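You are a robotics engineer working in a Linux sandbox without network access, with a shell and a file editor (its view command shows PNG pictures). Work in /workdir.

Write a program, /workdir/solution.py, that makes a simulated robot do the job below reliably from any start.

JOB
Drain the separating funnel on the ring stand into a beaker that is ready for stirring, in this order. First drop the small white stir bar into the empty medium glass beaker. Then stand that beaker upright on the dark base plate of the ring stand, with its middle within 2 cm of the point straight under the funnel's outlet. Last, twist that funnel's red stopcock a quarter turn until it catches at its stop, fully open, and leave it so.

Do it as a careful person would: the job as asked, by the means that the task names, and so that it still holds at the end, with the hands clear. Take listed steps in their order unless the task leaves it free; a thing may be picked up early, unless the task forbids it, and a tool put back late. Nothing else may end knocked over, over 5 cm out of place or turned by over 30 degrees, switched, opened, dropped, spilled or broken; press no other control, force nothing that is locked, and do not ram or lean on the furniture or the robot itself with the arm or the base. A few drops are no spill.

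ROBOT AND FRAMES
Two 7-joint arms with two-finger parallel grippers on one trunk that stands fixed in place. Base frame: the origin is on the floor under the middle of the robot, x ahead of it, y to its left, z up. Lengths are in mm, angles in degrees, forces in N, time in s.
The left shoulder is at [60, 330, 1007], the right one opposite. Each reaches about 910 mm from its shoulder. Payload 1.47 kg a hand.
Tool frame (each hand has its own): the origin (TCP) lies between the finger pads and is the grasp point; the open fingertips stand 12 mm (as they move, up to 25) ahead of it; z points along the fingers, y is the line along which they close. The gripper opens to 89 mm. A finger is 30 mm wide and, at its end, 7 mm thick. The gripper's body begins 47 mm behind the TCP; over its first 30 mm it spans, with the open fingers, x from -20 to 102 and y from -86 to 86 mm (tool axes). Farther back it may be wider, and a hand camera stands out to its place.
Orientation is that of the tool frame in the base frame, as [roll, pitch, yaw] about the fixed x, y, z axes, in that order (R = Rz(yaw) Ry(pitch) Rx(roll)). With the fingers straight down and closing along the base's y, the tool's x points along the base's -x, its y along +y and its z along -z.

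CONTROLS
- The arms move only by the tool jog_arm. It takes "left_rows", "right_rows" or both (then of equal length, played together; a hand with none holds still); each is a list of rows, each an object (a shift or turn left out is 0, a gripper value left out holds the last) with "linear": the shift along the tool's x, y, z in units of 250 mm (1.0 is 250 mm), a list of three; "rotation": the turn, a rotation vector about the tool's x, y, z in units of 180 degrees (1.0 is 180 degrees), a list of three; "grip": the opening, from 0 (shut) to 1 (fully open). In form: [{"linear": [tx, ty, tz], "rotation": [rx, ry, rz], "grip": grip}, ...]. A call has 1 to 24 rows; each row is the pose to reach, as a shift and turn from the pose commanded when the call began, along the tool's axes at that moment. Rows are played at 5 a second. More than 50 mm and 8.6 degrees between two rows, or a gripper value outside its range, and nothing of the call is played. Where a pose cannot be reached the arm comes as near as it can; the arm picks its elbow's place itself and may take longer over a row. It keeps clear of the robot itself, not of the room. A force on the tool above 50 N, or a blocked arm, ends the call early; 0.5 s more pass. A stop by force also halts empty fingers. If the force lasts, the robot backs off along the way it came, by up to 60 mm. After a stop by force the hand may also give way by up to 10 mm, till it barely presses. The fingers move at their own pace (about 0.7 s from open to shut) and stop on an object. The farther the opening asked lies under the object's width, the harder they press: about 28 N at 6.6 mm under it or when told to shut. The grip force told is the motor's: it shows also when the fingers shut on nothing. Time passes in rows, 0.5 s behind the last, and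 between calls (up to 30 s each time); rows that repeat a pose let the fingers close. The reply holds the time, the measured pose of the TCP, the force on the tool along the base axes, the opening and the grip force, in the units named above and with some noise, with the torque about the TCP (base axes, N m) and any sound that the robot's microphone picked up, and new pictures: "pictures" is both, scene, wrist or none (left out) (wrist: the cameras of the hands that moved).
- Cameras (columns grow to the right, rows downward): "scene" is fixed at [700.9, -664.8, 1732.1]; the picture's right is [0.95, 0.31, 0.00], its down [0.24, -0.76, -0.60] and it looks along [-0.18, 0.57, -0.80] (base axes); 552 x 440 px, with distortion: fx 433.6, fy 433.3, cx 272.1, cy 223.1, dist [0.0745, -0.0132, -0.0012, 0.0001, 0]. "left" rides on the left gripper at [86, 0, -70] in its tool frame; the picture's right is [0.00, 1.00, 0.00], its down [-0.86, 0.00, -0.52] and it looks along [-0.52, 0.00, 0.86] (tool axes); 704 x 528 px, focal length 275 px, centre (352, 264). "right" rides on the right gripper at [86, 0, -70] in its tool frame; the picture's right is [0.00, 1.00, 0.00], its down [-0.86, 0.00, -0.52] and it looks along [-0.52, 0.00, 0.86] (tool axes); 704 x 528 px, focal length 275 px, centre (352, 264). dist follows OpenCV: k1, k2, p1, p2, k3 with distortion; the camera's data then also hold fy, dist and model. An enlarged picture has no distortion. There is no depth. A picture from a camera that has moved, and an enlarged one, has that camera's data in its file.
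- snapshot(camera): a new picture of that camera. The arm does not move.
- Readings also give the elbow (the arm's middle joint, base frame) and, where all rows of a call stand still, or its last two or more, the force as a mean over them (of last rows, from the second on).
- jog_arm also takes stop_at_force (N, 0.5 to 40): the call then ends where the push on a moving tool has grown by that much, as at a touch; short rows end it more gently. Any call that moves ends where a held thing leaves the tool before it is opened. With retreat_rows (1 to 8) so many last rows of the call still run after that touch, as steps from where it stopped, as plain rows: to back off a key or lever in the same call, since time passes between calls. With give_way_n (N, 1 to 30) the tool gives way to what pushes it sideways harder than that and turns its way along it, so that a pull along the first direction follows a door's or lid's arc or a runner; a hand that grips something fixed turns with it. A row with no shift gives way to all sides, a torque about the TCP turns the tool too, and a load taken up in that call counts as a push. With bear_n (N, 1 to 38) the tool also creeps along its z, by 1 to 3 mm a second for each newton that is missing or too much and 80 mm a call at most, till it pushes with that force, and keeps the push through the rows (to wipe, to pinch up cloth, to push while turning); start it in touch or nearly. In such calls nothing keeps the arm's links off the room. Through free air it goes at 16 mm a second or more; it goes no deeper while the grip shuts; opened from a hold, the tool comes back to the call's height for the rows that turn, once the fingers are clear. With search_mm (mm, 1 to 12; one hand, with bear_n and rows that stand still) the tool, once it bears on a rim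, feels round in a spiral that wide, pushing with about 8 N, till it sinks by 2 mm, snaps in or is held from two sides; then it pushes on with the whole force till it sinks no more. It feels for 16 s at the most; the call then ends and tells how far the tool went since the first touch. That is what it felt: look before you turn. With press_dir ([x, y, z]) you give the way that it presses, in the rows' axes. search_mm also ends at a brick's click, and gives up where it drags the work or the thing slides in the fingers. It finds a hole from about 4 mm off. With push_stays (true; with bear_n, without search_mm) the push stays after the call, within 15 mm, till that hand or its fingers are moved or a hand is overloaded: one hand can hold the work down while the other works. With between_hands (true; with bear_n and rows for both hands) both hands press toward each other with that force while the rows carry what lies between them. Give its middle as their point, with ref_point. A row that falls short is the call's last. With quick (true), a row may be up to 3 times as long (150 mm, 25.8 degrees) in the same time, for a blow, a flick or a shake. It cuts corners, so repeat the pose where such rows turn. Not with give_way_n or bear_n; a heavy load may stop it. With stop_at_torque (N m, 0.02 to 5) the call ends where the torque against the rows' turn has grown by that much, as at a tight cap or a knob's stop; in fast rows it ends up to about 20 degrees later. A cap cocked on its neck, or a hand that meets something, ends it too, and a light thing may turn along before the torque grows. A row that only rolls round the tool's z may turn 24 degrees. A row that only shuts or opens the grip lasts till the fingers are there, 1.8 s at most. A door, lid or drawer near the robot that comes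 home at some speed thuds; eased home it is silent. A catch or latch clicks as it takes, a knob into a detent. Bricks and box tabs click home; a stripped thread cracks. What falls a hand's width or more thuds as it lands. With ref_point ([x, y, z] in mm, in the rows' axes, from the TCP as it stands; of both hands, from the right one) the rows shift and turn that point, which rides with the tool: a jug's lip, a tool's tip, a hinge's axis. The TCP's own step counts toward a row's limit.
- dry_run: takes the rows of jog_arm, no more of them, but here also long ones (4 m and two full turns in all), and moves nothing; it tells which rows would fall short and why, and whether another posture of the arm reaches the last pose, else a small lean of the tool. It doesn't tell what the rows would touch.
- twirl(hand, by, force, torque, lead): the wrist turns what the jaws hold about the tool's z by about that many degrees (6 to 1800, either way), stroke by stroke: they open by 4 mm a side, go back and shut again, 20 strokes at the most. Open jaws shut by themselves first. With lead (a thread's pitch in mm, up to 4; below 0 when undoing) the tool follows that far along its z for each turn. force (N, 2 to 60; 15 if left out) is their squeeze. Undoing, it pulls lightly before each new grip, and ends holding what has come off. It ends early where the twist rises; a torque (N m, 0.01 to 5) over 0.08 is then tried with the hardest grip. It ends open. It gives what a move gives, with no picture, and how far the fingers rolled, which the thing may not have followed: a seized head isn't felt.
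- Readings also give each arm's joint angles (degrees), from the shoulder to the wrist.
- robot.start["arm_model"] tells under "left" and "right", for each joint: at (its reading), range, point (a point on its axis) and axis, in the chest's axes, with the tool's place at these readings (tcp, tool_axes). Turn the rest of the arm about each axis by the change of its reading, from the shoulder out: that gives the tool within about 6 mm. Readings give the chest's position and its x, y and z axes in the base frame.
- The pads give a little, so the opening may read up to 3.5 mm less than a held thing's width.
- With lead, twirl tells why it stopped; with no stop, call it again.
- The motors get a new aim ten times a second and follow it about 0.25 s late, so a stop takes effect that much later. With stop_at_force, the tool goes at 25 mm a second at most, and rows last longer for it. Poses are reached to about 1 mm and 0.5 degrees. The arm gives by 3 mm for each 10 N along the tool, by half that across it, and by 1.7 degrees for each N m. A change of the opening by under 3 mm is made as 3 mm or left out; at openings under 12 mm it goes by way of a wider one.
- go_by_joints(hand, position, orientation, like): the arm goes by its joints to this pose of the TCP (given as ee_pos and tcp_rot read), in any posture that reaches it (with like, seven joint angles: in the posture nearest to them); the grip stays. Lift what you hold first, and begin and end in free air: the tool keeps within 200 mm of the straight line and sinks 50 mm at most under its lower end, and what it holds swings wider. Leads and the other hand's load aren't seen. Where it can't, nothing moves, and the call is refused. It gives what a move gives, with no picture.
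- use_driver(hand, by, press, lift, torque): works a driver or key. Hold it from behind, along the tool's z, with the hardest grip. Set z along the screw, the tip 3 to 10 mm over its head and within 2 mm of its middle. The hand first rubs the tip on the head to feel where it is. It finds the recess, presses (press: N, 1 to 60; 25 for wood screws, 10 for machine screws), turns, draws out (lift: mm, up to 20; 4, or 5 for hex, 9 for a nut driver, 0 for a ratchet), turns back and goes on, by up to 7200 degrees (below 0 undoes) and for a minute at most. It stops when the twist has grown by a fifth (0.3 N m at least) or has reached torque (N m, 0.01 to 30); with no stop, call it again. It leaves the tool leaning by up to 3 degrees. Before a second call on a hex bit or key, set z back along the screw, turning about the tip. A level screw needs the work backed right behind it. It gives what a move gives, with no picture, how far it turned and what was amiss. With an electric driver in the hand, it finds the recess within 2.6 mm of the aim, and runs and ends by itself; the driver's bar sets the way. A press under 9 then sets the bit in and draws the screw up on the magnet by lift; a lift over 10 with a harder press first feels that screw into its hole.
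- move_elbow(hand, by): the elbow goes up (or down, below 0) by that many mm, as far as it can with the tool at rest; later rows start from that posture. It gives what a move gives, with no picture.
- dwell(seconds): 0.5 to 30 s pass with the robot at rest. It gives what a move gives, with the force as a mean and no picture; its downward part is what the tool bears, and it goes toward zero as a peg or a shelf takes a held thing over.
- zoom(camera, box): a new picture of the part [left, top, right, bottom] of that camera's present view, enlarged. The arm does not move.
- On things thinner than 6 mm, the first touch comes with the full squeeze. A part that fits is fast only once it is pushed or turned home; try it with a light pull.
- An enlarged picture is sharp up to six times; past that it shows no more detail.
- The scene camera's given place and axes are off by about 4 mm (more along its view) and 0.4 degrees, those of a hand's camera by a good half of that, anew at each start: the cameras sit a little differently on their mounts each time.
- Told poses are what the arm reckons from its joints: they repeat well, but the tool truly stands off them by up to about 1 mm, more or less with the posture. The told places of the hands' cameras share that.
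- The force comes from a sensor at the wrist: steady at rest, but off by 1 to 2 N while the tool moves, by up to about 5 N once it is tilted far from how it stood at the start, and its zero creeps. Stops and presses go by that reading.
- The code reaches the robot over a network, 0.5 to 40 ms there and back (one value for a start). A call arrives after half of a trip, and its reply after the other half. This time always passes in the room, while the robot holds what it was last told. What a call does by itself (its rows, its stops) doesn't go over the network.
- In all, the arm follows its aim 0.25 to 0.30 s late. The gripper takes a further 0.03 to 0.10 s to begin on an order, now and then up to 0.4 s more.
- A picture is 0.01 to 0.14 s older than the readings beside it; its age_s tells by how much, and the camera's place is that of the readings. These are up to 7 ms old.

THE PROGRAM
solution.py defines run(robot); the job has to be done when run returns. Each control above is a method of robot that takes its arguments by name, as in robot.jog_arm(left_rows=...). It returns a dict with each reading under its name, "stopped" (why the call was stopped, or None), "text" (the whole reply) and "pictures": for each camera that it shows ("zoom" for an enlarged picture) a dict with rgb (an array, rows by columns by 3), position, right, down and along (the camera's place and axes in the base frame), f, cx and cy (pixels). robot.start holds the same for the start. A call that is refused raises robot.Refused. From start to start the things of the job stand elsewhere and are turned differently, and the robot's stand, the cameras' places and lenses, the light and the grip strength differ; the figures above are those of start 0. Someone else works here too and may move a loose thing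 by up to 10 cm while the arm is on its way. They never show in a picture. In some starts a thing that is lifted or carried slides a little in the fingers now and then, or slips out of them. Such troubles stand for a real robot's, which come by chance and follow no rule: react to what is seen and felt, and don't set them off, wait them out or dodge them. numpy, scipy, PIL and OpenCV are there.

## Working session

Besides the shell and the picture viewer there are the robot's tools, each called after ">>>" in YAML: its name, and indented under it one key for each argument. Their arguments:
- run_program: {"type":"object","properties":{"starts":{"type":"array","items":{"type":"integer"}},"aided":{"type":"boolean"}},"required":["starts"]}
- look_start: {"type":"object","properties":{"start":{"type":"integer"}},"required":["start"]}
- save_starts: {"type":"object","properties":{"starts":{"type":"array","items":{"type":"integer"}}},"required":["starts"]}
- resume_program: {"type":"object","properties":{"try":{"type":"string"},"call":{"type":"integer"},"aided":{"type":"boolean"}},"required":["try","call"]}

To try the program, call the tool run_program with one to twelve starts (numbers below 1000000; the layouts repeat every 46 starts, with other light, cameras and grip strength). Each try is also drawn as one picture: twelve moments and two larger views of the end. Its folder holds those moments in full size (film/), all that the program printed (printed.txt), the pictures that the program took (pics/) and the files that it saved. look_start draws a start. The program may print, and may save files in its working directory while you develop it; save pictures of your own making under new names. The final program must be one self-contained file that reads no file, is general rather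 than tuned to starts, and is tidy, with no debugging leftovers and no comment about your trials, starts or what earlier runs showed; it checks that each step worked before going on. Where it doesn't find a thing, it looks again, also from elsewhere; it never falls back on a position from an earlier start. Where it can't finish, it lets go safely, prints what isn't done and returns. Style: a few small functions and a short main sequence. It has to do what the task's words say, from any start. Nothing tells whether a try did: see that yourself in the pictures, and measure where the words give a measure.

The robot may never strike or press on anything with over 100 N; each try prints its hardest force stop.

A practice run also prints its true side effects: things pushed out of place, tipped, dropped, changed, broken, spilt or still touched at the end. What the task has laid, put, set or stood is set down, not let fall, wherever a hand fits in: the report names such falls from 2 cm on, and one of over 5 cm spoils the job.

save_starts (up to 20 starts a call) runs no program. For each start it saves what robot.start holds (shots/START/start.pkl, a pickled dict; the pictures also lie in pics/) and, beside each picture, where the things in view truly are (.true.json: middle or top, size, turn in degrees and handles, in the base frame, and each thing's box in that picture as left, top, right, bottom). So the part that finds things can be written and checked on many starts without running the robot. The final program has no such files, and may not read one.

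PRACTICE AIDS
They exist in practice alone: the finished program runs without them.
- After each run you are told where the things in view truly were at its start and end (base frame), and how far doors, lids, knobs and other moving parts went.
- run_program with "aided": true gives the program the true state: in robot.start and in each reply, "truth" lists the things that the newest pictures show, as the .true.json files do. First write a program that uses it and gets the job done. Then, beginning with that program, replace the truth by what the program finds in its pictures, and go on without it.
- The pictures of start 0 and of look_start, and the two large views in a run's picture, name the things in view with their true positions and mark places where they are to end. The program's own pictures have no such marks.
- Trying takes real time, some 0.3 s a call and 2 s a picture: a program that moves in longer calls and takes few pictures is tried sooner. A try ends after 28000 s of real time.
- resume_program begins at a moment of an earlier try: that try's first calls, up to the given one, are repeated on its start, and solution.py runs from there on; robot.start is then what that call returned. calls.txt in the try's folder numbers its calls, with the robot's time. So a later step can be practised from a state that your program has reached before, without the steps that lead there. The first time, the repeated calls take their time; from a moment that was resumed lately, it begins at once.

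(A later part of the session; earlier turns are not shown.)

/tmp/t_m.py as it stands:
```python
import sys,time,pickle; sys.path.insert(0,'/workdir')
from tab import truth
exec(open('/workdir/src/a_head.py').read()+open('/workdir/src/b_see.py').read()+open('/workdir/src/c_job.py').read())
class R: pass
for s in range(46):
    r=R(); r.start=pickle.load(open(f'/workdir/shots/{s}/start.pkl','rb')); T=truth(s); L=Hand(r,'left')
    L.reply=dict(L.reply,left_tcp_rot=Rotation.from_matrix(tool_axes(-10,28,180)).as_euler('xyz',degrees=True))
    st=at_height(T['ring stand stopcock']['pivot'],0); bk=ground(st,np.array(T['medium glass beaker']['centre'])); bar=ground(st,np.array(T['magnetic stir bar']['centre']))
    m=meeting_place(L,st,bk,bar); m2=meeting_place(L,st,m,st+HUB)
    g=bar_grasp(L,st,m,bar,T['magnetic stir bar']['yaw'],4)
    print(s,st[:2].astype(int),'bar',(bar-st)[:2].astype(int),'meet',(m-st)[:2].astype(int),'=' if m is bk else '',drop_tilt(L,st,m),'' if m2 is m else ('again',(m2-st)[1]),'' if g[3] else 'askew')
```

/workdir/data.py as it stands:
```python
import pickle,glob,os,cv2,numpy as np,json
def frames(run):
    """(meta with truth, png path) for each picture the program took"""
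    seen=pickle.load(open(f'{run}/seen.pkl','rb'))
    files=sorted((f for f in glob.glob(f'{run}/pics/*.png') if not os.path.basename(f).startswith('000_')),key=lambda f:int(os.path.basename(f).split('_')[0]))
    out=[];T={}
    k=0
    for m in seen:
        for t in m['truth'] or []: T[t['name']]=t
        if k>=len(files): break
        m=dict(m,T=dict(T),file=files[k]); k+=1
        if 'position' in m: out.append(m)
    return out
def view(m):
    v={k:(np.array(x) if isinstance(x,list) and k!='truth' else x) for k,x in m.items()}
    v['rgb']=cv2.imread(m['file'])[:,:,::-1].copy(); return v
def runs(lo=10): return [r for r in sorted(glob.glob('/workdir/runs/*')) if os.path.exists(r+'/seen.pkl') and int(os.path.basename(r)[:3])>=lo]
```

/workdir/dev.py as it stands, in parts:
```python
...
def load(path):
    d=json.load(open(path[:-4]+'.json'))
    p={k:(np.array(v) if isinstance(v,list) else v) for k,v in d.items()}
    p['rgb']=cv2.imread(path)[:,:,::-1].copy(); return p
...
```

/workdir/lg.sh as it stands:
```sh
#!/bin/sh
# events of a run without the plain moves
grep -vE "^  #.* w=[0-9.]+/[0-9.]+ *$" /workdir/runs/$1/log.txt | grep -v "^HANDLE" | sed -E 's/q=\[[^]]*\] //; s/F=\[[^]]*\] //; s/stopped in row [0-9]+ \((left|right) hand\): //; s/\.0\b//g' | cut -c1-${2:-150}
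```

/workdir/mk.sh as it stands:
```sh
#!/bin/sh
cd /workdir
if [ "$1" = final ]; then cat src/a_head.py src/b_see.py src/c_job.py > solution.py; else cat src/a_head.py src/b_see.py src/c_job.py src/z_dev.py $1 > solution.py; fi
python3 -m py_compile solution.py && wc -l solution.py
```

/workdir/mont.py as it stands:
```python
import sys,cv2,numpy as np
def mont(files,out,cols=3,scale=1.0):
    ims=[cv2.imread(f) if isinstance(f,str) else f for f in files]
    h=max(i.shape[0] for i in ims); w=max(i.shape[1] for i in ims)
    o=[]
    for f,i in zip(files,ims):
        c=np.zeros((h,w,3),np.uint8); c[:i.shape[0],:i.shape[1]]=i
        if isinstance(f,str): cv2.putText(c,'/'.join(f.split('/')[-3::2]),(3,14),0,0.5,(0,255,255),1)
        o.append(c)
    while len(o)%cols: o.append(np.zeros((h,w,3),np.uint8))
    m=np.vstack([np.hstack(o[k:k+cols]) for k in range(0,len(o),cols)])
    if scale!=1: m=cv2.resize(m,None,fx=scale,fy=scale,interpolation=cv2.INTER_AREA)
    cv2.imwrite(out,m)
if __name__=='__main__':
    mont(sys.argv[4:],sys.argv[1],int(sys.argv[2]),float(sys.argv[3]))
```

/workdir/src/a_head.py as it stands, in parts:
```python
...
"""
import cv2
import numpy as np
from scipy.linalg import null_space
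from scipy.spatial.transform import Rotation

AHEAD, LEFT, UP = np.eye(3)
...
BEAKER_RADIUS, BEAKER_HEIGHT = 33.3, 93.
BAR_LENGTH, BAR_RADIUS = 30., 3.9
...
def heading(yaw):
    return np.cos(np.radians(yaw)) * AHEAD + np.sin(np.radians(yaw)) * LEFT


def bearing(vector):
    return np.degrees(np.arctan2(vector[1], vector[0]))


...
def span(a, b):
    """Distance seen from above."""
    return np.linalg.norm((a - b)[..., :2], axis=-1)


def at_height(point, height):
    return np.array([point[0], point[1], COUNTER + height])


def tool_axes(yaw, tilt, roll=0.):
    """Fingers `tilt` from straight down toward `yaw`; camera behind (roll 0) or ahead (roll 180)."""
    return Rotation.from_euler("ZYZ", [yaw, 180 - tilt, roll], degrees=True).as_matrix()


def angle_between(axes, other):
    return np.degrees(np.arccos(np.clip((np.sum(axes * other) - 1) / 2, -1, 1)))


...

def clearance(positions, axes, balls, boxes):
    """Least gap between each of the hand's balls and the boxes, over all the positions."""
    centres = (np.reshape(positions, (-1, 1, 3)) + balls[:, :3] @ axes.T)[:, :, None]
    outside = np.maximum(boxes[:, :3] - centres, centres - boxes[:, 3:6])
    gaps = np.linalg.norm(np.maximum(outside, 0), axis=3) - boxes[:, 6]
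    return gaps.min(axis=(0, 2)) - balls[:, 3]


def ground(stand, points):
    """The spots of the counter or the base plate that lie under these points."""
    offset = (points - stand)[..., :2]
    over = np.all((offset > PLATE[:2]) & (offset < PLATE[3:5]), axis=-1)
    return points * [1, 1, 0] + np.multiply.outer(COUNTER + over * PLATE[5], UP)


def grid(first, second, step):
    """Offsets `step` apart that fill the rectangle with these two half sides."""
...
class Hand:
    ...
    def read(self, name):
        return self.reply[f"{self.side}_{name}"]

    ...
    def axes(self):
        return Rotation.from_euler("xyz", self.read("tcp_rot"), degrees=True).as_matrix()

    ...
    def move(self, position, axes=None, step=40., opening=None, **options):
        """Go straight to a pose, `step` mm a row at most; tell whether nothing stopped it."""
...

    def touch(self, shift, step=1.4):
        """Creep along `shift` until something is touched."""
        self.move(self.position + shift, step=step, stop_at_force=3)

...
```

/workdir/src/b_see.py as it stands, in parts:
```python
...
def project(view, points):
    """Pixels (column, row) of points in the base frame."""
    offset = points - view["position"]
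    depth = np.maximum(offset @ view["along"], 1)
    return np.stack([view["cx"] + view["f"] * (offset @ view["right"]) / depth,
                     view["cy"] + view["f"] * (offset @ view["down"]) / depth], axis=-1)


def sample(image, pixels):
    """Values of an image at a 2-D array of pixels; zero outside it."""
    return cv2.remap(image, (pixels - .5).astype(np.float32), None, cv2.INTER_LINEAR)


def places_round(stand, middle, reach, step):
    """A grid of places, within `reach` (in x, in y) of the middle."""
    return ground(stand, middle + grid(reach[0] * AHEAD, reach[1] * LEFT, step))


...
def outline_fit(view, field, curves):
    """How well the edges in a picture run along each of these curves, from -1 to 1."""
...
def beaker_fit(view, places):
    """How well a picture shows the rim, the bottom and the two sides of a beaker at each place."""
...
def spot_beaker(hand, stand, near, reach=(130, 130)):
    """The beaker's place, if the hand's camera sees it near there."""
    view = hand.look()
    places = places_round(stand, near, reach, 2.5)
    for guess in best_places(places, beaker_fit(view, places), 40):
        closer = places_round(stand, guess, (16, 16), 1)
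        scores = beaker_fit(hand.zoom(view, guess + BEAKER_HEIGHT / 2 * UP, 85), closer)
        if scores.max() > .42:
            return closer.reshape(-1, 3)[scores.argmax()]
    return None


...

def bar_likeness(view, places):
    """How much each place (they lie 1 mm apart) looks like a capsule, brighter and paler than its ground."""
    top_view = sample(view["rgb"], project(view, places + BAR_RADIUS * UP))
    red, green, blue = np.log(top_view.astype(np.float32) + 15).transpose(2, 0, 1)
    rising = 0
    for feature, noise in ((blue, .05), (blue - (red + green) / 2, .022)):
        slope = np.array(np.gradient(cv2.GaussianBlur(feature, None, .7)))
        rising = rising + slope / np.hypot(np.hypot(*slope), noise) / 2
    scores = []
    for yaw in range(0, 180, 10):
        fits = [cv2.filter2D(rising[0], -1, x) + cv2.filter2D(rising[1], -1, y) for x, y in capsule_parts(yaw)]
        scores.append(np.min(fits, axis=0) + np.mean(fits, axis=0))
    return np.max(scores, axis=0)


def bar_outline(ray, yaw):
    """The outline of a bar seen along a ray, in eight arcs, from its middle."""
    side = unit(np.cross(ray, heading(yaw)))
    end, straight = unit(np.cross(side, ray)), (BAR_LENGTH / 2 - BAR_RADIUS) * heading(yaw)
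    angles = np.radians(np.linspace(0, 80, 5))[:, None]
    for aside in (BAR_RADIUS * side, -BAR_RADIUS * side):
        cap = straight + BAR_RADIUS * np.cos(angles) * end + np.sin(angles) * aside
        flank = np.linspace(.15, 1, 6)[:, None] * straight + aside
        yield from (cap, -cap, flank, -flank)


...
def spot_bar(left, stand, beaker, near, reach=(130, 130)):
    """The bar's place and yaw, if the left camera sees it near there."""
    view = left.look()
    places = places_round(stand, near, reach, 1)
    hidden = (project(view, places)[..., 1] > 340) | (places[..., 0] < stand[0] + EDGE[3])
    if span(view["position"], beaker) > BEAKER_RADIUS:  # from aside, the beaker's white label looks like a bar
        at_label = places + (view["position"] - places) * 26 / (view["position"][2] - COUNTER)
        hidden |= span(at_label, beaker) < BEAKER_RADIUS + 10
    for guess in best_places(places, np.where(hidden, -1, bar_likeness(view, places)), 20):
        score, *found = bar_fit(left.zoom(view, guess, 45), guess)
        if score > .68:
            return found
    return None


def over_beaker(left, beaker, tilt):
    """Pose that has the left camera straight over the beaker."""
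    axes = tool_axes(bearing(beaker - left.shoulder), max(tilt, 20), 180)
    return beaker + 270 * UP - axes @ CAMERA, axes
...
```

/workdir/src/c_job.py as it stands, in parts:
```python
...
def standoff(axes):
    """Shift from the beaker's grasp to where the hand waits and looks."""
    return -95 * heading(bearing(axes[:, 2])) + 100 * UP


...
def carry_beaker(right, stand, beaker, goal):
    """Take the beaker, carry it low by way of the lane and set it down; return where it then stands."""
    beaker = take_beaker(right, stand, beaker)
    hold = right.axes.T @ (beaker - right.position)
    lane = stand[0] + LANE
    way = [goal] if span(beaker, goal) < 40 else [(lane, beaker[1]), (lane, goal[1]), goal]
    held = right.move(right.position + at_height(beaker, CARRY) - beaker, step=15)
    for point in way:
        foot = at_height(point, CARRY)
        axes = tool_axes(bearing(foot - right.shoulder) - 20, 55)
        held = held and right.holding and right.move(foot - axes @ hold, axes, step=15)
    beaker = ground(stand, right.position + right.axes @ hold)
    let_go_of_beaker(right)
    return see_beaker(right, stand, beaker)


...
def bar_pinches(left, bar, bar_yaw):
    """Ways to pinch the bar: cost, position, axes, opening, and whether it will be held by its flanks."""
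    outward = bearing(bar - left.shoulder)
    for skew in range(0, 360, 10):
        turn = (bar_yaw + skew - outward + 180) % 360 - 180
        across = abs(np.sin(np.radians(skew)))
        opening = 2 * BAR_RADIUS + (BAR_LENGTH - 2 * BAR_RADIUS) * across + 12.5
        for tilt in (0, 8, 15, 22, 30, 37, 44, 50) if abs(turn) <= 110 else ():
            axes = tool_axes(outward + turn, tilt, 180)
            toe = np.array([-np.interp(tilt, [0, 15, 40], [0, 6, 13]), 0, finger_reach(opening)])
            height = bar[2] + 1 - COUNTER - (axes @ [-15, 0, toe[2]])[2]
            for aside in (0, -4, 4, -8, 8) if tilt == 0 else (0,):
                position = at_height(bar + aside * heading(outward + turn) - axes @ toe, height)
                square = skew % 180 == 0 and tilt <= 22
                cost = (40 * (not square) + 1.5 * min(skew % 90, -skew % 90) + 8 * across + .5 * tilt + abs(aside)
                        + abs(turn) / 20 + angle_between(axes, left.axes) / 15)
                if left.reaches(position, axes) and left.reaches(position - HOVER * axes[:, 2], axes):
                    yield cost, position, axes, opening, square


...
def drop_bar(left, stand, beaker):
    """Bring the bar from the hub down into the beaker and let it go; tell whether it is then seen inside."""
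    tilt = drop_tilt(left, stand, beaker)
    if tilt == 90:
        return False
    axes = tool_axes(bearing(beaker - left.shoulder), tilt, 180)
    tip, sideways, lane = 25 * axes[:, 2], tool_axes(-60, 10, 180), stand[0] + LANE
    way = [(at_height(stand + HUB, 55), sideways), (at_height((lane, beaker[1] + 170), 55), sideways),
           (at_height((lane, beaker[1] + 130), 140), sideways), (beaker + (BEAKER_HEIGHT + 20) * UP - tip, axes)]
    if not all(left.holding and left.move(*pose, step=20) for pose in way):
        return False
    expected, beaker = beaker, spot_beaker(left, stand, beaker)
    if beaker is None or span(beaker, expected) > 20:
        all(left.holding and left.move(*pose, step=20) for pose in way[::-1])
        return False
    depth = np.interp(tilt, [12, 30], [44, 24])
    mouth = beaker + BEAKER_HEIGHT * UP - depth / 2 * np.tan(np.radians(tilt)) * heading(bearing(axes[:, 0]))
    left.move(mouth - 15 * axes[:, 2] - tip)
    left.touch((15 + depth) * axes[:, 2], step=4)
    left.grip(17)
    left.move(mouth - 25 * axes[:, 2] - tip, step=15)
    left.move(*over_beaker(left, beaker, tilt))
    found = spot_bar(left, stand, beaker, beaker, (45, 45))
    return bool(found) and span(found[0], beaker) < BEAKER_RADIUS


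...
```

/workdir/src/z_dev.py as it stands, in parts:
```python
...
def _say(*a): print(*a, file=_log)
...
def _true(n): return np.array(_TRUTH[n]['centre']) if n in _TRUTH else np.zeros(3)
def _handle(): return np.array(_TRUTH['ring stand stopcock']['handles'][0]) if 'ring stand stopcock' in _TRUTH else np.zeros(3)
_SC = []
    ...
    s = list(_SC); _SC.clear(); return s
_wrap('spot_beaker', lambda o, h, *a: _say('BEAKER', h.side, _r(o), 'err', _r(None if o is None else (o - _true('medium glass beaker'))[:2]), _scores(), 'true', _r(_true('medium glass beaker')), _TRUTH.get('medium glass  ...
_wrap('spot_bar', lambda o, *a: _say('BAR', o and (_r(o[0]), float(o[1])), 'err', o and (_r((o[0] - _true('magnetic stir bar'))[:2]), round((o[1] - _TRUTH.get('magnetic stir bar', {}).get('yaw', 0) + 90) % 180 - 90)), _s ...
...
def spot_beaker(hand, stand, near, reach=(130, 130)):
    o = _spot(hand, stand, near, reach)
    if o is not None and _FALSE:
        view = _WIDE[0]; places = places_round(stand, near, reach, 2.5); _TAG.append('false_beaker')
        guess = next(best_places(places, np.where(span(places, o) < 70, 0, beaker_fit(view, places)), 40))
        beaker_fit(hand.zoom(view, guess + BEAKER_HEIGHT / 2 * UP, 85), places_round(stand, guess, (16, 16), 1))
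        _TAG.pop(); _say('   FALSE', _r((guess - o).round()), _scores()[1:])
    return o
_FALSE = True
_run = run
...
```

```bash
cd /workdir && ./lg.sh 012_start31 170 | grep -v FALSE | tail -32; echo; ./lg.sh 012_start44 170 | grep -v FALSE | tail -22; grep -h FALSE runs/012*/log.txt | grep -oE "\[[0-9.]+\]$" | tr -d '[]' | sort -n | tail -8 | tr '\n' ' '
```

```text
PLAN [-108, -85, 0] 54 yaw -36 tilt 22 open 42 False
BAR ([631.1, -66.7, 900], 54) err ([0.1, -0.7], 1) [0.88] true [631, -66, 904]
PLAN [-108, -89, 0] 54 yaw -36 tilt 22 open 42 False
  #69 t=82.9 l p=[630, -66.3, 927.6] w=42.8/0.2 TOUCH 
TAKE_BAR False
  #76 t=96.7 l p=[631.3, 162.7, 928.8] w=29.9/28 TOUCH 
BEAKER right [633.1, -196.2, 900] err [-1.9, 1.8] [0.56, 0.72] true [635, -198, 947] 0
BAR ([626.1, 163.3, 900], 78) err ([-0.9, 0.3], -1) [0.82] true [627, 163, 904]
MEET [-108, -130, 0] 15 False
BEAKER right [631.6, -196.2, 900] err [-3.4, 1.8] [0.39, 0.51] true [635, -198, 947] 0
BEAKER right None err None [0.37, 0.3, 0.26, 0.22, 0.26, 0.11, 0.14] true [681, -247, 947] 0
BEAKER right [678.1, -244.7, 900] err [-2.9, 2.3] [0.56, 0.69] true [681, -247, 947] 0
BEAKER right [678.1, -243.7, 900] err [-2.9, 3.3] [0.38, 0.44] true [681, -247, 947] 0
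BEAKER right None err None [0.35, 0.38, 0.18, 0.23, 0.2, 0.18, 0.12] true [681, -247, 947] 0
BEAKER right [678.1, -244.7, 900] err [-2.9, 2.3] [0.54, 0.69] true [681, -247, 947] 0
BEAKER right [678.1, -244.2, 900] err [-2.9, 2.8] [0.37, 0.48] true [681, -247, 947] 0
BEAKER right None err None [0.35, 0.36, 0.23, 0.22, 0.12, 0.18, 0.2] true [681, -247, 947] 0
BEAKER right [678.1, -244.7, 900] err [-2.9, 2.3] [0.53, 0.69] true [681, -247, 947] 0
BEAKER right [678.1, -243.7, 900] err [-2.9, 3.3] [0.39, 0.47] true [681, -247, 947] 0
BEAKER right None err None [0.32, 0.38, 0.22, 0.22, 0.12, 0.19, 0.12] true [681, -247, 947] 0
BEAKER right [678.1, -244.7, 900] err [-2.9, 2.3] [0.56, 0.69] true [681, -247, 947] 0
BEAKER right None err None [0.39, 0.42, 0.27, 0.26, 0.2, 0.18, 0.16] true [681, -247, 947] 0
BEAKER right [678.1, -244.7, 900] err [-2.9, 2.3] [0.55, 0.69] true [681, -247, 947] 0
BEAKER right [678.1, -243.7, 900] err [-2.9, 3.3] [0.39, 0.46] true [681, -247, 947] 0
BEAKER right None err None [0.36, 0.33, 0.26, 0.27, 0.24, 0.18, 0.2] true [681, -247, 947] 0
BEAKER right [678.1, -244.7, 900] err [-2.9, 2.3] [0.56, 0.68] true [681, -247, 947] 0
BEAKER right [678.1, -243.7, 900] err [-2.9, 3.3] [0.39, 0.46] true [681, -247, 947] 0
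BEAKER right None err None [0.35, 0.37, 0.17, 0.22, 0.21, 0.12, 0.17] true [681, -247, 947] 0
BEAKER right [679.1, -244.7, 900] err [-1.9, 2.3] [0.54, 0.69] true [681, -247, 947] 0
BEAKER right [677.6, -243.2, 900] err [-3.4, 3.8] [0.36, 0.45] true [681, -247, 947] 0
BEAKER right None err None [0.35, 0.36, 0.22, 0.2, 0.12, 0.17, 0.18] true [681, -247, 947] 0
BEAKER right [678.1, -244.7, 900] err [-2.9, 2.3] [0.57, 0.69] true [681, -247, 947] 0

BAR ([555.6, 174.1, 900], 57) err ([1.6, 3.1], -2) [0.91] true [554, 171, 904]
MEET [-108, -130, 0] 9 False
BEAKER right [581.1, -288.4, 900] err [-3.9, -0.4] [0.53, 0.68] true [585, -288, 947] 0
BEAKER right [582.1, -288.4, 900] err [-2.9, -0.4] [0.53, 0.62] true [585, -288, 947] 0
  #56 t=66.3 r p=[574.3, -111.9, 971] w=66/20.8 TOUCH 
BEAKER right [582.2, -111.8, 900] err [-2.8, -0.8] [0.6, 0.69] true [585, -111, 947] 0
PLAN [-134, 156, 0] 57 yaw -123 tilt 22 open 20 True
BAR ([553.6, 169.1, 900], 60) err ([-0.4, -1.9], 1) [0.9] true [554, 171, 904]
PLAN [-136, 150, 0] 60 yaw -120 tilt 22 open 20 True
  #76 t=92.8 l p=[556, 170.9, 930.9] w=21.6/0.2 TOUCH 
TAKE_BAR True
BEAKER left [588.2, -109.3, 900] err [3.2, 1.7] [0.58, 0.62] true [585, -111, 947] 0
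BAR None err None [0.37, 0.41, 0.33, 0.36, 0.42, 0.35] true [566, -94, 919]
DROP_BAR False
BEAKER right [585.6, -109.4, 900] err [0.6, 0.6] [0.6, 0.67] true [585, -110, 947] 0
BAR None err None [0.5, 0.56, 0.44, 0.58, 0.5, 0.51] true [566, -94, 919]
BAR None err None [0.38, 0.36, 0.29, 0.38, 0.47, 0.38] true [566, -94, 919]
BAR None err None [0.36, 0.4, 0.51, 0.37, 0.43, 0.4] true [566, -94, 919]
BAR None err None [0.5, 0.6, 0.42, 0.45, 0.45, 0.34] true [566, -94, 919]
BAR None err None [0.5, 0.46, 0.54, 0.41, 0.35, 0.44] true [566, -94, 919]
BAR None err None [0.55, 0.46, 0.55, 0.48, 0.28, 0.27] true [566, -94, 919]
BAR None err None [0.6, 0.42, 0.55, 0.54, 0.41, 0.59] true [566, -94, 919]
0.34 0.36 0.36 0.36 0.36 0.36 0.37 0.37 
```

```bash
cd /workdir && cat > /tmp/t_p.py <<'EOF'
import sys; sys.path.insert(0,'/workdir')
from data import *
from mont import mont
F=[m for m in frames('runs/012_start44') if m['tag']=='spot_bar']
k=[i for i,m in enumerate(F) if 'zoom' not in m['file']]
a=F[k[2]]; print(a['T']['magnetic stir bar']); 
im=cv2.imread(a['file']); out=[cv2.resize(im[60:324,176:528],None,fx=2,fy=2,interpolation=cv2.INTER_CUBIC),F[k[2]+1]['file']]
G=[m for m in frames('runs/012_start31') if m['tag']=='spot_beaker']
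k=[i for i,m in enumerate(G) if 'zoom' not in m['file']]
out+=[G[k[-2]]['file'],G[k[-2]+1]['file']]
mont(out,'/tmp/m.png',2,1)
EOF
python3 /tmp/t_p.py
```

```text
{'name': 'magnetic stir bar', 'centre': [566.0, -94.0, 919.0], 'size': [30.0, 9.0, 9.0], 'yaw': 61.0, 'tilt': 90, 'foot_top_z': [904.0, 934.0]}
```

View /tmp/m.png

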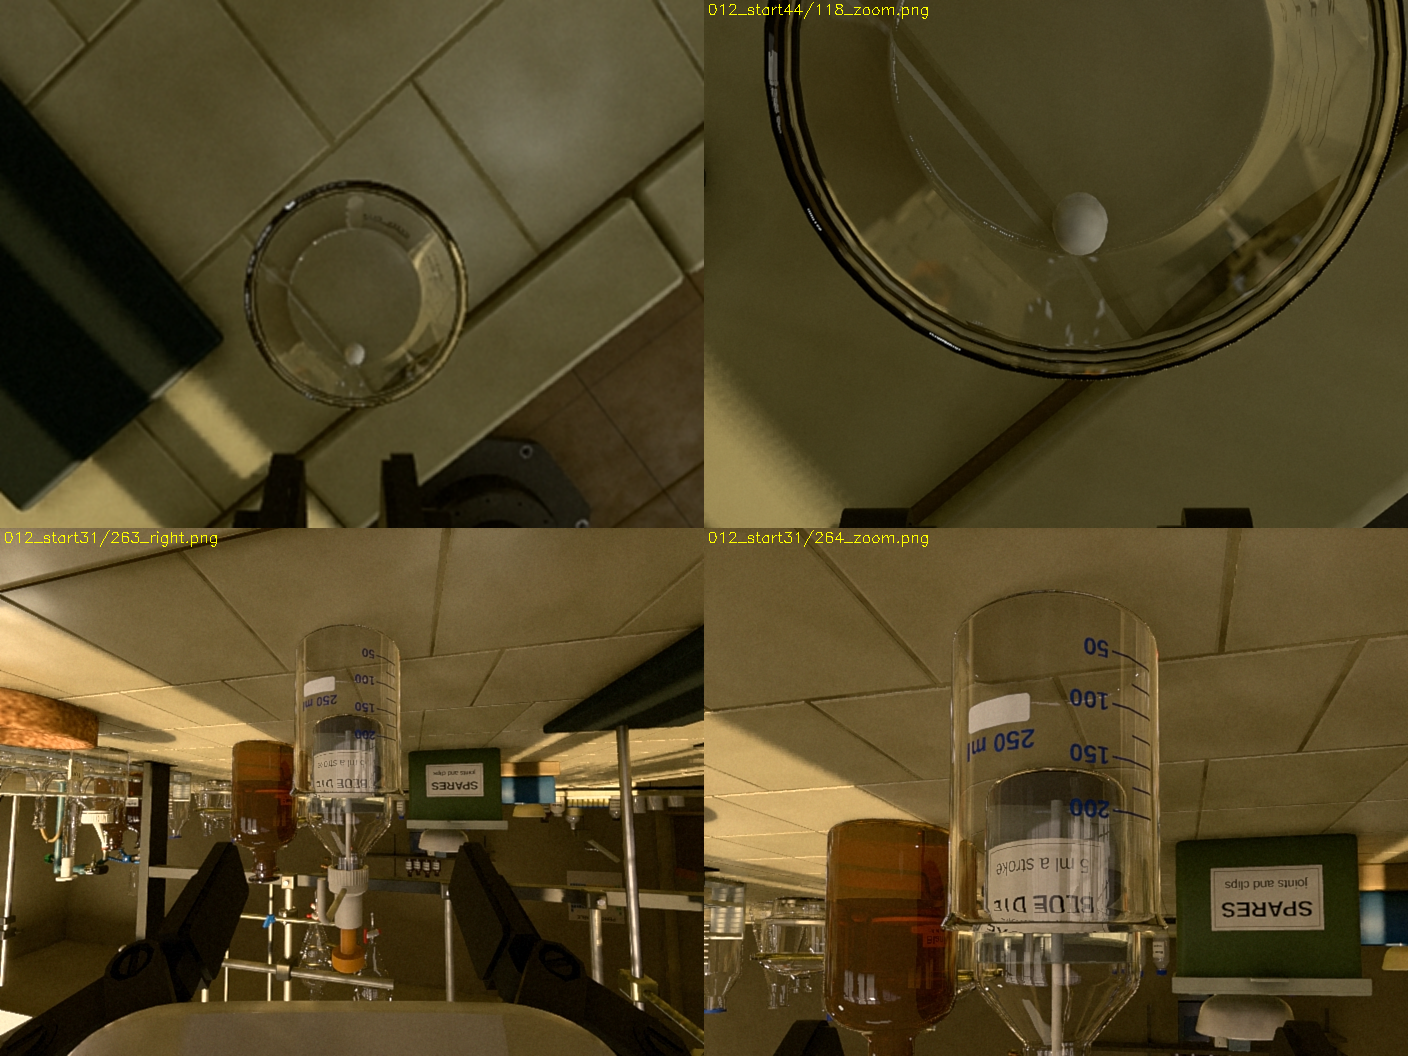

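```bash
cd /workdir && cat > /tmp/t_k3.py <<'EOF'
import sys,time,os; sys.path.insert(0,'/workdir')
from data import *
src=open('/workdir/src/a_head.py').read()+open('/workdir/src/b_see.py').read()
if not os.path.exists('/tmp/w/bk.pkl'):
  exec(src); C=[]; seen=set()
  for r in runs(11):
    for m in frames(r):
      T=m['T']
      if m['tag'] in('spot_beaker','false_beaker') and 'zoom' in m['file']:
        stand=at_height(T['ring stand stopcock']['pivot'],0); c=ground(stand,np.array(T['medium glass beaker']['centre']))
        v=view(m); d=v['along']+v['right']*(352-v['cx'])/v['f']+v['down']*(264-v['cy'])/v['f']
        u=project(v,c+46*UP); true=abs(u[0]-352)<40 and abs(u[1]-264)<60 and m['tag']=='spot_beaker'
        if not true:
            if d[2]>-.05: continue
            g=v['position']+d*(946.5-v['position'][2])/d[2]
            if span(g,c)<60 or span(g,v['position'])>700: continue
            c=ground(stand,g)
        key=(r,true,tuple((v['position']/8).round()),tuple((c/8).round()))
        if key in seen: continue
        seen.add(key); m=dict(m); m.pop('truth'); m.pop('T'); C.append((m,true,stand,c))
  pickle.dump(C,open('/tmp/w/bk.pkl','wb'))
for a in sys.argv[1:]:
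    o,n=a.split('=>'); assert o in src,o; src=src.replace(o,n)
exec(src)
R=[]
for m,true,stand,c in pickle.load(open('/tmp/w/bk.pkl','rb')):
    v=view(m); pl=places_round(stand,c,(9,9) if true else (16,16),1); s=beaker_fit(v,pl); R.append((true,round(float(s.max()),2),span(pl.reshape(-1,3)[s.argmax()],c),m['file']))
T=[r for r in R if r[0]]; F=[r for r in R if not r[0]]
print([a[-40:] for a in sys.argv[1:]],len(T),len(F),'true',sorted(r[1] for r in T)[:7],np.median([r[1] for r in T]),'false',sorted(r[1] for r in F)[-5:],'err',np.round(np.percentile([r[2] for r in T],[50,90,100]),1))
EOF
cat > /tmp/w/half.txt <<'EOF'
bottom = outline_fit(view, field, feet + BEAKER_RADIUS * circle + UP)=>bottom = outline_fit(view, field, feet + BEAKER_RADIUS * np.array([heading(bearing(view["position"] - feet.mean(axis=(0, 1))) + a) for a in range(-78, 79, 6)]) + UP)
EOF
python3 /tmp/t_k3.py; H="$(cat /tmp/w/half.txt)"; (python3 /tmp/t_k3.py "$H"; python3 /tmp/t_k3.py "$H" "max(.6 * view=>max(.4 * view"; python3 /tmp/t_k3.py "max(.6 * view=>max(.4 * view") & (python3 /tmp/t_k3.py "$H" "BEAKER_RADIUS + 2.3=>BEAKER_RADIUS + 1.5"; python3 /tmp/t_k3.py "$H" "np.linspace(5, BEAKER_HEIGHT - 5, 15)=>np.linspace(5, BEAKER_HEIGHT - 5, 30)" "range(0, 361, 6)=>range(0, 361, 3)";  python3 /tmp/t_k3.py "$H" "+ np.median(=>+ .4 * np.median("); wait
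```

```text
[] 85 65 true [0.3, 0.38, 0.44, 0.48, 0.49, 0.51, 0.51] 0.68 false [0.35, 0.36, 0.36, 0.36, 0.37] err [2.2 3.6 6.1]
[' + a) for a in range(-78, 79, 6)]) + UP)', 'BEAKER_RADIUS + 2.3=>BEAKER_RADIUS + 1.5'] 85 65 true [0.39, 0.41, 0.47, 0.5, 0.54, 0.54, 0.55] 0.74 false [0.39, 0.39, 0.43, 0.45, 0.46] err [2.  4.1 6.1]
[' + a) for a in range(-78, 79, 6)]) + UP)'] 85 65 true [0.34, 0.46, 0.47, 0.52, 0.57, 0.57, 0.57] 0.74 false [0.41, 0.41, 0.42, 0.46, 0.46] err [2.2 3.6 6.1]
[' + a) for a in range(-78, 79, 6)]) + UP)', 'max(.6 * view=>max(.4 * view'] 85 65 true [0.26, 0.36, 0.43, 0.43, 0.44, 0.44, 0.47] 0.75 false [0.38, 0.39, 0.39, 0.42, 0.44] err [2.  4.1 6.1]
[' + a) for a in range(-78, 79, 6)]) + UP)', ')=>np.linspace(5, BEAKER_HEIGHT - 5, 30)', 'range(0, 361, 6)=>range(0, 361, 3)'] 85 65 true [0.28, 0.45, 0.46, 0.52, 0.56, 0.56, 0.57] 0.74 false [0.39, 0.39, 0.43, 0.45, 0.45] err [2.2 3.6 6.1]
['max(.6 * view=>max(.4 * view'] 85 65 true [0.24, 0.35, 0.35, 0.41, 0.42, 0.44, 0.44] 0.67 false [0.34, 0.34, 0.34, 0.35, 0.35] err [2.2 4.2 6.1]
[' + a) for a in range(-78, 79, 6)]) + UP)', '+ np.median(=>+ .4 * np.median('] 85 65 true [0.35, 0.5, 0.51, 0.56, 0.59, 0.6, 0.61] 0.76 false [0.44, 0.45, 0.47, 0.47, 0.49] err [2.2 3.6 6.1]
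```

```bash
cd /workdir && python3 - <<'EOF'
p='src/b_see.py'; s=open(p).read()
s=s.replace('''        if scores.max() > .42:
            return closer.reshape(-1, 3)[scores.argmax()]
''','''        best = closer.reshape(-1, 3)[scores.argmax()]
        if scores.max() > np.interp(span(best, near), [8, 20], [.27, .44]):     # less will do where it is expected
            return best
''')
s=s.replace('''def bar_likeness(view, places):
    """How much each place (they lie 1 mm apart) looks like a capsule, brighter and paler than its ground."""
    top_view = sample(view["rgb"], project(view, places + BAR_RADIUS * UP))
    red, green, blue = np.log(top_view.astype(np.float32) + 15).transpose(2, 0, 1)
    rising = 0
    for feature, noise in ((blue, .05), (blue - (red + green) / 2, .022)):
        slope = np.array(np.gradient(cv2.GaussianBlur(feature, None, .7)))
        rising = rising + slope / np.hypot(np.hypot(*slope), noise) / 2
''','''def whiteness(view, places):
    """How bright and how pale these places, 1 mm apart, appear; in units of the pictures' grain."""
    top_view = sample(view["rgb"], project(view, places + BAR_RADIUS * UP))
    red, green, blue = cv2.GaussianBlur(np.log(top_view.astype(np.float32) + 15), None, .7).transpose(2, 0, 1)
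    return blue / .05, (blue - (red + green) / 2) / .022


def bar_likeness(view, places):
    """How much each place looks like a capsule that is whiter than its ground."""
    slopes = [np.array(np.gradient(feature)) for feature in whiteness(view, places)]
    rising = sum(slope / np.hypot(np.hypot(*slope), 1) for slope in slopes)
''')
s=s.replace('''def bar_outline(ray, yaw):''','''def white_spot(view, beaker):
    """How far the whitest spot of the bar's thickness stands out from the beaker's bottom, seen from above."""
    places = beaker + grid(40 * AHEAD, 40 * LEFT, 1)
    inside = span(places, beaker) < BEAKER_RADIUS - 2
    excess = np.min([feature - np.median(feature[inside]) for feature in whiteness(view, places)], axis=0)
    return cv2.erode(excess, np.ones((4, 4)))[inside].max()


def bar_outline(ray, yaw):''')
open(p,'w').write(s)
p='src/c_job.py'; s=open(p).read()
s=s.replace("return -95 * heading(bearing(axes[:, 2])) + 100 * UP","return -90 * heading(bearing(axes[:, 2])) + 120 * UP")
open(p,'w').write(s)
EOF
cat > /tmp/t_in.py <<'EOF'
import sys; sys.path.insert(0,'/workdir')
from data import *
from mont import mont
exec(open('/workdir/src/a_head.py').read()+open('/workdir/src/b_see.py').read())
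out=[]
for r in runs(10):
  for m in frames(r):
    if m['tag'] in('spot_bar','bar_in') and 'zoom' not in m['file']:
        T=m['T']; bk=at_height(T['medium glass beaker']['centre'],0); v=view(m)
        if span(v['position'],bk)>25: continue
        b=T['magnetic stir bar']; c=np.array(b['centre'])
        places = bk + grid(45 * AHEAD, 45 * LEFT, 1); inside = span(places, bk) < BEAKER_RADIUS - 2
        W=whiteness(v,places); ex=np.min([f-np.median(f[inside]) for f in W],axis=0); er=cv2.erode(ex,np.ones((4,4)))
        o=places-c; al=np.clip(o@heading(b['yaw']),-12,12); far=span(o,al[...,None]*heading(b['yaw']))>10
        print(m['file'][14:],round(float(white_spot(v,bk)),1),'rest',er[inside&far].max().round(1),er[(span(places,bk)<38)&far].max().round(1),end=' | ')
        out.append(cv2.resize(sample(v['rgb'],project(v,places))[:,:,::-1],None,fx=2.4,fy=2.4))
mont(out,'/tmp/m.png',7,1)
EOF
python3 /tmp/t_in.py
```

```text
010_start36/pics/149_left.png 15.0 rest 3.6 4.2 | 010_start8/pics/161_left.png 16.5 rest 5.8 6.9 | 011_start16/pics/141_left.png 14.2 rest 6.5 6.5 | 011_start3/pics/101_left.png 14.9 rest 6.1 6.1 | 011_start44/pics/185_left.png 12.9 rest 6.0 6.0 | 012_start1/pics/078_left.png 14.6 rest 10.0 10.0 | 012_start13/pics/149_left.png 12.5 rest 6.5 6.5 | 012_start26/pics/048_left.png 7.3 rest 7.3 7.3 | 012_start26/pics/147_left.png 15.3 rest 7.0 7.0 | 012_start37/pics/149_left.png 15.0 rest 6.3 6.6 | 012_start44/pics/117_left.png 11.4 rest 5.2 5.2 | 012_start44/pics/151_left.png 11.8 rest 4.3 4.6 | 
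```

View /tmp/m.png

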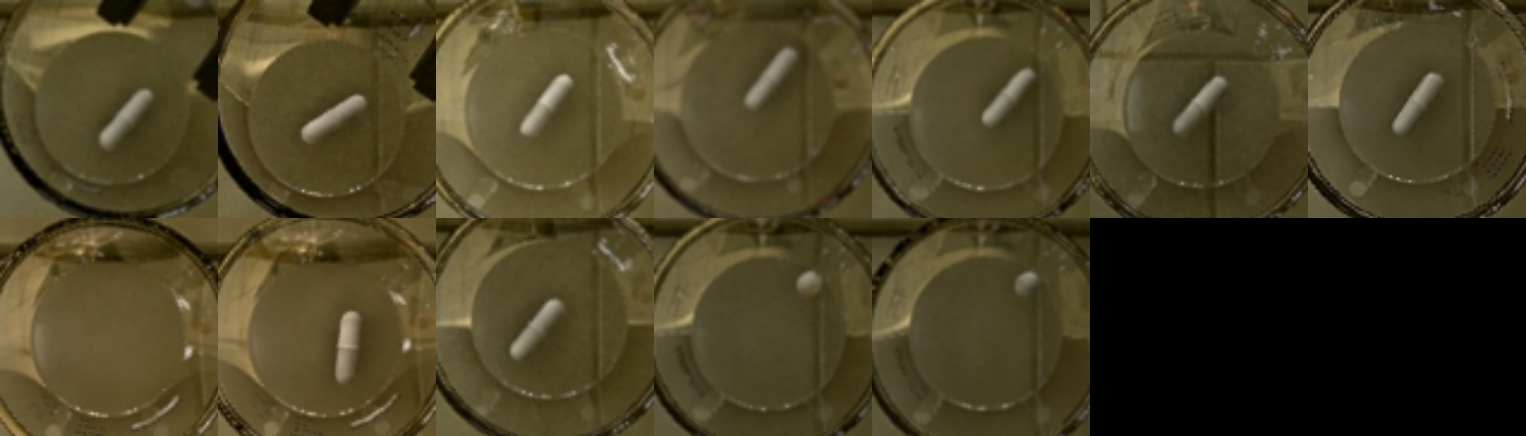

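```bash
cd /workdir && cat > /tmp/t_in2.py <<'EOF'
import sys; sys.path.insert(0,'/workdir')
from data import *
from scipy.ndimage import median_filter, percentile_filter
exec(open('/workdir/src/a_head.py').read()+open('/workdir/src/b_see.py').read())
D=[]
for r in runs(10):
  for m in frames(r):
    if m['tag'] in('spot_bar','bar_in') and 'zoom' not in m['file']:
        T=m['T']; bk=at_height(T['medium glass beaker']['centre'],0); v=view(m)
        if span(v['position'],bk)>25: continue
        b=T['magnetic stir bar']; c=np.array(b['centre'])
        places = bk + grid(45 * AHEAD, 45 * LEFT, 1); inside = span(places, bk) < BEAKER_RADIUS - 2
        o=places-c; al=np.clip(o@heading(b['yaw']),-12,12); far=span(o,al[...,None]*heading(b['yaw']))>10
        D.append((whiteness(v,places),inside,far,span(c,bk)<33))
K=lambda n:np.ones((n,n))
def ringp(f,q):
    fp=np.hypot(*np.mgrid[-7:8,-7:8]); return percentile_filter(f,q,footprint=(fp>6)&(fp<7.5))
for name,fn in dict(top11=lambda W:np.min([cv2.morphologyEx(f,cv2.MORPH_TOPHAT,K(11)) for f in W],0),top15=lambda W:np.min([cv2.morphologyEx(f,cv2.MORPH_TOPHAT,K(15)) for f in W],0),
    med=lambda W:np.min([f-median_filter(f,19) for f in W],0),ring50=lambda W:np.min([f-ringp(f,50) for f in W],0),blue=lambda W:W[0]-median_filter(W[0],19),bluetop=lambda W:cv2.morphologyEx(W[0],cv2.MORPH_TOPHAT,K(11))).items():
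    P=[];N=[]
    for W,inside,far,has in D:
        er=cv2.erode(fn(W),K(4))
        if has: P.append(er[inside&~far].max())
        N.append(er[inside&far].max())
    print(name,np.sort(P)[:4].round(1),np.sort(N)[-4:].round(1))
EOF
python3 /tmp/t_in2.py
```

```text
top11 [13.7 13.7 14.4 14.8] [5.3 5.5 5.6 5.7]
top15 [13.8 15.2 15.3 15.4] [5.8 6.  6.2 6.5]
med [12.  12.6 12.9 13.5] [3.1 3.2 3.8 4.3]
ring50 [12.2 12.8 13.  13.3] [2.8 2.9 3.9 4.3]
blue [13.4 13.5 13.9 14. ] [4.1 4.2 4.3 4.3]
bluetop [14.4 15.2 17.1 17.1] [5.5 5.6 5.7 5.9]
```

```bash
cd /workdir && python3 - <<'EOF'
p='src/b_see.py'; s=open(p).read()
s=s.replace("feature - np.median(feature[inside]) for","feature - median_filter(feature, 19) for")
s=s.replace('''    inside = span(places, beaker) < BEAKER_RADIUS - 2
''','').replace("np.ones((4, 4)))[inside].max()","np.ones((4, 4)))[span(places, beaker) < BEAKER_RADIUS - 2].max()")
s=s.replace('''    if span(view["position"], beaker) > BEAKER_RADIUS:  # from aside, the beaker's white label looks like a bar
''','''    from_above = span(view["position"], beaker) < BEAKER_RADIUS
    if not from_above:                                      # the beaker's white label looks like a bar
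''')
s=s.replace('''            return found
    return None


def over_beaker''','''            return found
    if from_above and white_spot(view, beaker) > 8:         # it stands on end in the beaker
        return beaker, 0.
    return None


def over_beaker''')
open(p,'w').write(s)
p='src/a_head.py'; s=open(p).read()
s=s.replace("from scipy.spatial","from scipy.ndimage import median_filter\nfrom scipy.spatial")
open(p,'w').write(s)
p='src/z_dev.py'; s=open(p).read()
s=s.replace("_FALSE = True","_FALSE = False\n_wrap('white_spot', lambda o, *a: _say('SPOT', round(float(o), 1)))")
open(p,'w').write(s)
EOF
./mk.sh; ./lg.sh 012_start26 170 | grep -v FALSE | head -14; grep -h "^BAR (" runs/012*/log.txt | grep -oE "err.*\] true" | tr '\n' ';' | sed 's/ true//g; s/err //g'
```

```text
876 solution.py
TRI [719, 69.8, 1083.8] err [-1, -0.2, -0.2] mount [-1.5, 0.5, 0.3] [-0.02 -0.06 -0.  ]
BEAKER right [626.5, -76.2, 900] err [-0.5, -0.2] [0.6, 0.75] true [627, -76, 947] 0
BAR None err None [0.57, 0.34, 0.52, 0.38, 0.56, 0.35] true [881, 204, 904]
BAR None err None [0.51, 0.38, 0.36, 0.35, 0.35, 0.45] true [881, 204, 904]
BAR ([886, 205.3, 900], 45) err ([5, 1.3], 0) [0.92] true [881, 204, 904]
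MEET [-112, -146, 0] 9 True
PLAN [147, 136, 0] 45 yaw -45 tilt 44 open 42 False
BAR ([884.5, 202.8, 900], 45) err ([3.5, -1.2], 0) [0.87] true [881, 204, 904]
PLAN [146, 133, 0] 45 yaw -45 tilt 44 open 42 False
TAKE_BAR False
  #74 t=88.3 l p=[632.1, 209.6, 926.7] w=29.9/24.8 TOUCH 
BEAKER right [626.5, -76.2, 900] err [-0.5, -0.2] [0.61, 0.74] true [627, -76, 947] 0
BAR ([624.5, 212.3, 900], 81) err ([3.5, 1.3], 0) [0.84] true [621, 211, 904]
MEET [-112, -146, 0] 9 True
([-0.0, 1.0], 0) [0.85];([-1.0, 0.5], 0) [0.81];([-0.5, 0.5], 0) [0.84];([-1.6, -0.3], -1) [0.94];([-1.6, -0.8], 2) [0.92];([-1.6, -0.8], 0) [0.86];([-1.6, 0.7], 0) [0.91];([-1.6, 0.2], -1) [0.9];([5.0, 1.3], 0) [0.92];([3.5, -1.2], 0) [0.87];([3.5, 1.3], 0) [0.84];([1.5, -4.7], 0) [0.87];([4.5, -0.2], -2) [0.92];([0.1, 3.8], 1) [0.84];([0.1, -0.7], 1) [0.88];([-0.9, 0.3], -1) [0.82];([-4.2, -0.5], 0) [0.79];([-3.2, 1.5], 0) [0.83];([-5.2, -0.0], 1) [0.85];([-0.2, 3.5], 1) [0.88];([-3.2, 1.5], 0) [0.88];([1.6, 3.1], -2) [0.91];([-0.4, -1.9], 1) [0.9];
```

```bash
cd /workdir && python3 - <<'EOF'
p='src/c_job.py'; s=open(p).read()
old=s[s.index("    held = right.move(right.position + at_height(beaker, CARRY)"):s.index("    beaker = ground(stand, right.position + right.axes @ hold)")]
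s=s.replace(old,'''    right.move(right.position + at_height(beaker, CARRY) - beaker, step=15)
    passed = []
    for foot in (at_height(point, CARRY) for point in way):
        passed.insert(0, (right.position, right.axes))
        axes = tool_axes(bearing(foot - right.shoulder) - 20, 55)
        if not (right.holding and right.move(foot - axes @ hold, axes, step=15, stop_at_force=4)):
            right.follow(passed, step=10)       # it has sunk in the fingers and met the plate
            break
''')
s=s.replace('''    if not all(left.holding and left.move(*pose, step=20) for pose in way):
''','''    if not left.follow(way, step=20):
''').replace('''        all(left.holding and left.move(*pose, step=20) for pose in way[::-1])
''','''        left.follow(way[::-1], step=20)
''')
old=s[s.index("    for skew in range(0, 360, 10):"):s.index("        for tilt in (0, 8, 15")]
s=s.replace(old,'''    for skew, spare in product(range(0, 360, 10), (12.5, 18)):
        turn = (bar_yaw + skew - outward + 180) % 360 - 180
        across = abs(np.sin(np.radians(skew)))
        opening = 2 * BAR_RADIUS + (BAR_LENGTH - 2 * BAR_RADIUS) * across + spare
''')
s=s.replace("+ abs(turn) / 20 + angle_between(axes, left.axes) / 15)","+ abs(turn) / 20 + angle_between(axes, left.axes) / 15 - spare)")
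open(p,'w').write(s)
p='src/a_head.py'; s=open(p).read()
s=s.replace("import cv2\n","from itertools import product\n\nimport cv2\n")
s=s.replace('''    def touch(self''','''    def follow(self, poses, step):
        """Carry what is held through these poses; tell whether it got there."""
        return all(self.holding and self.move(*pose, step=step) for pose in poses)

    def touch(self''')
open(p,'w').write(s)
EOF
./mk.sh; time python3 /tmp/t_m.py | grep -c askew
```

```text
885 solution.py
18
real	0m9.316s
user	0m9.403s
sys	0m0.064s
```

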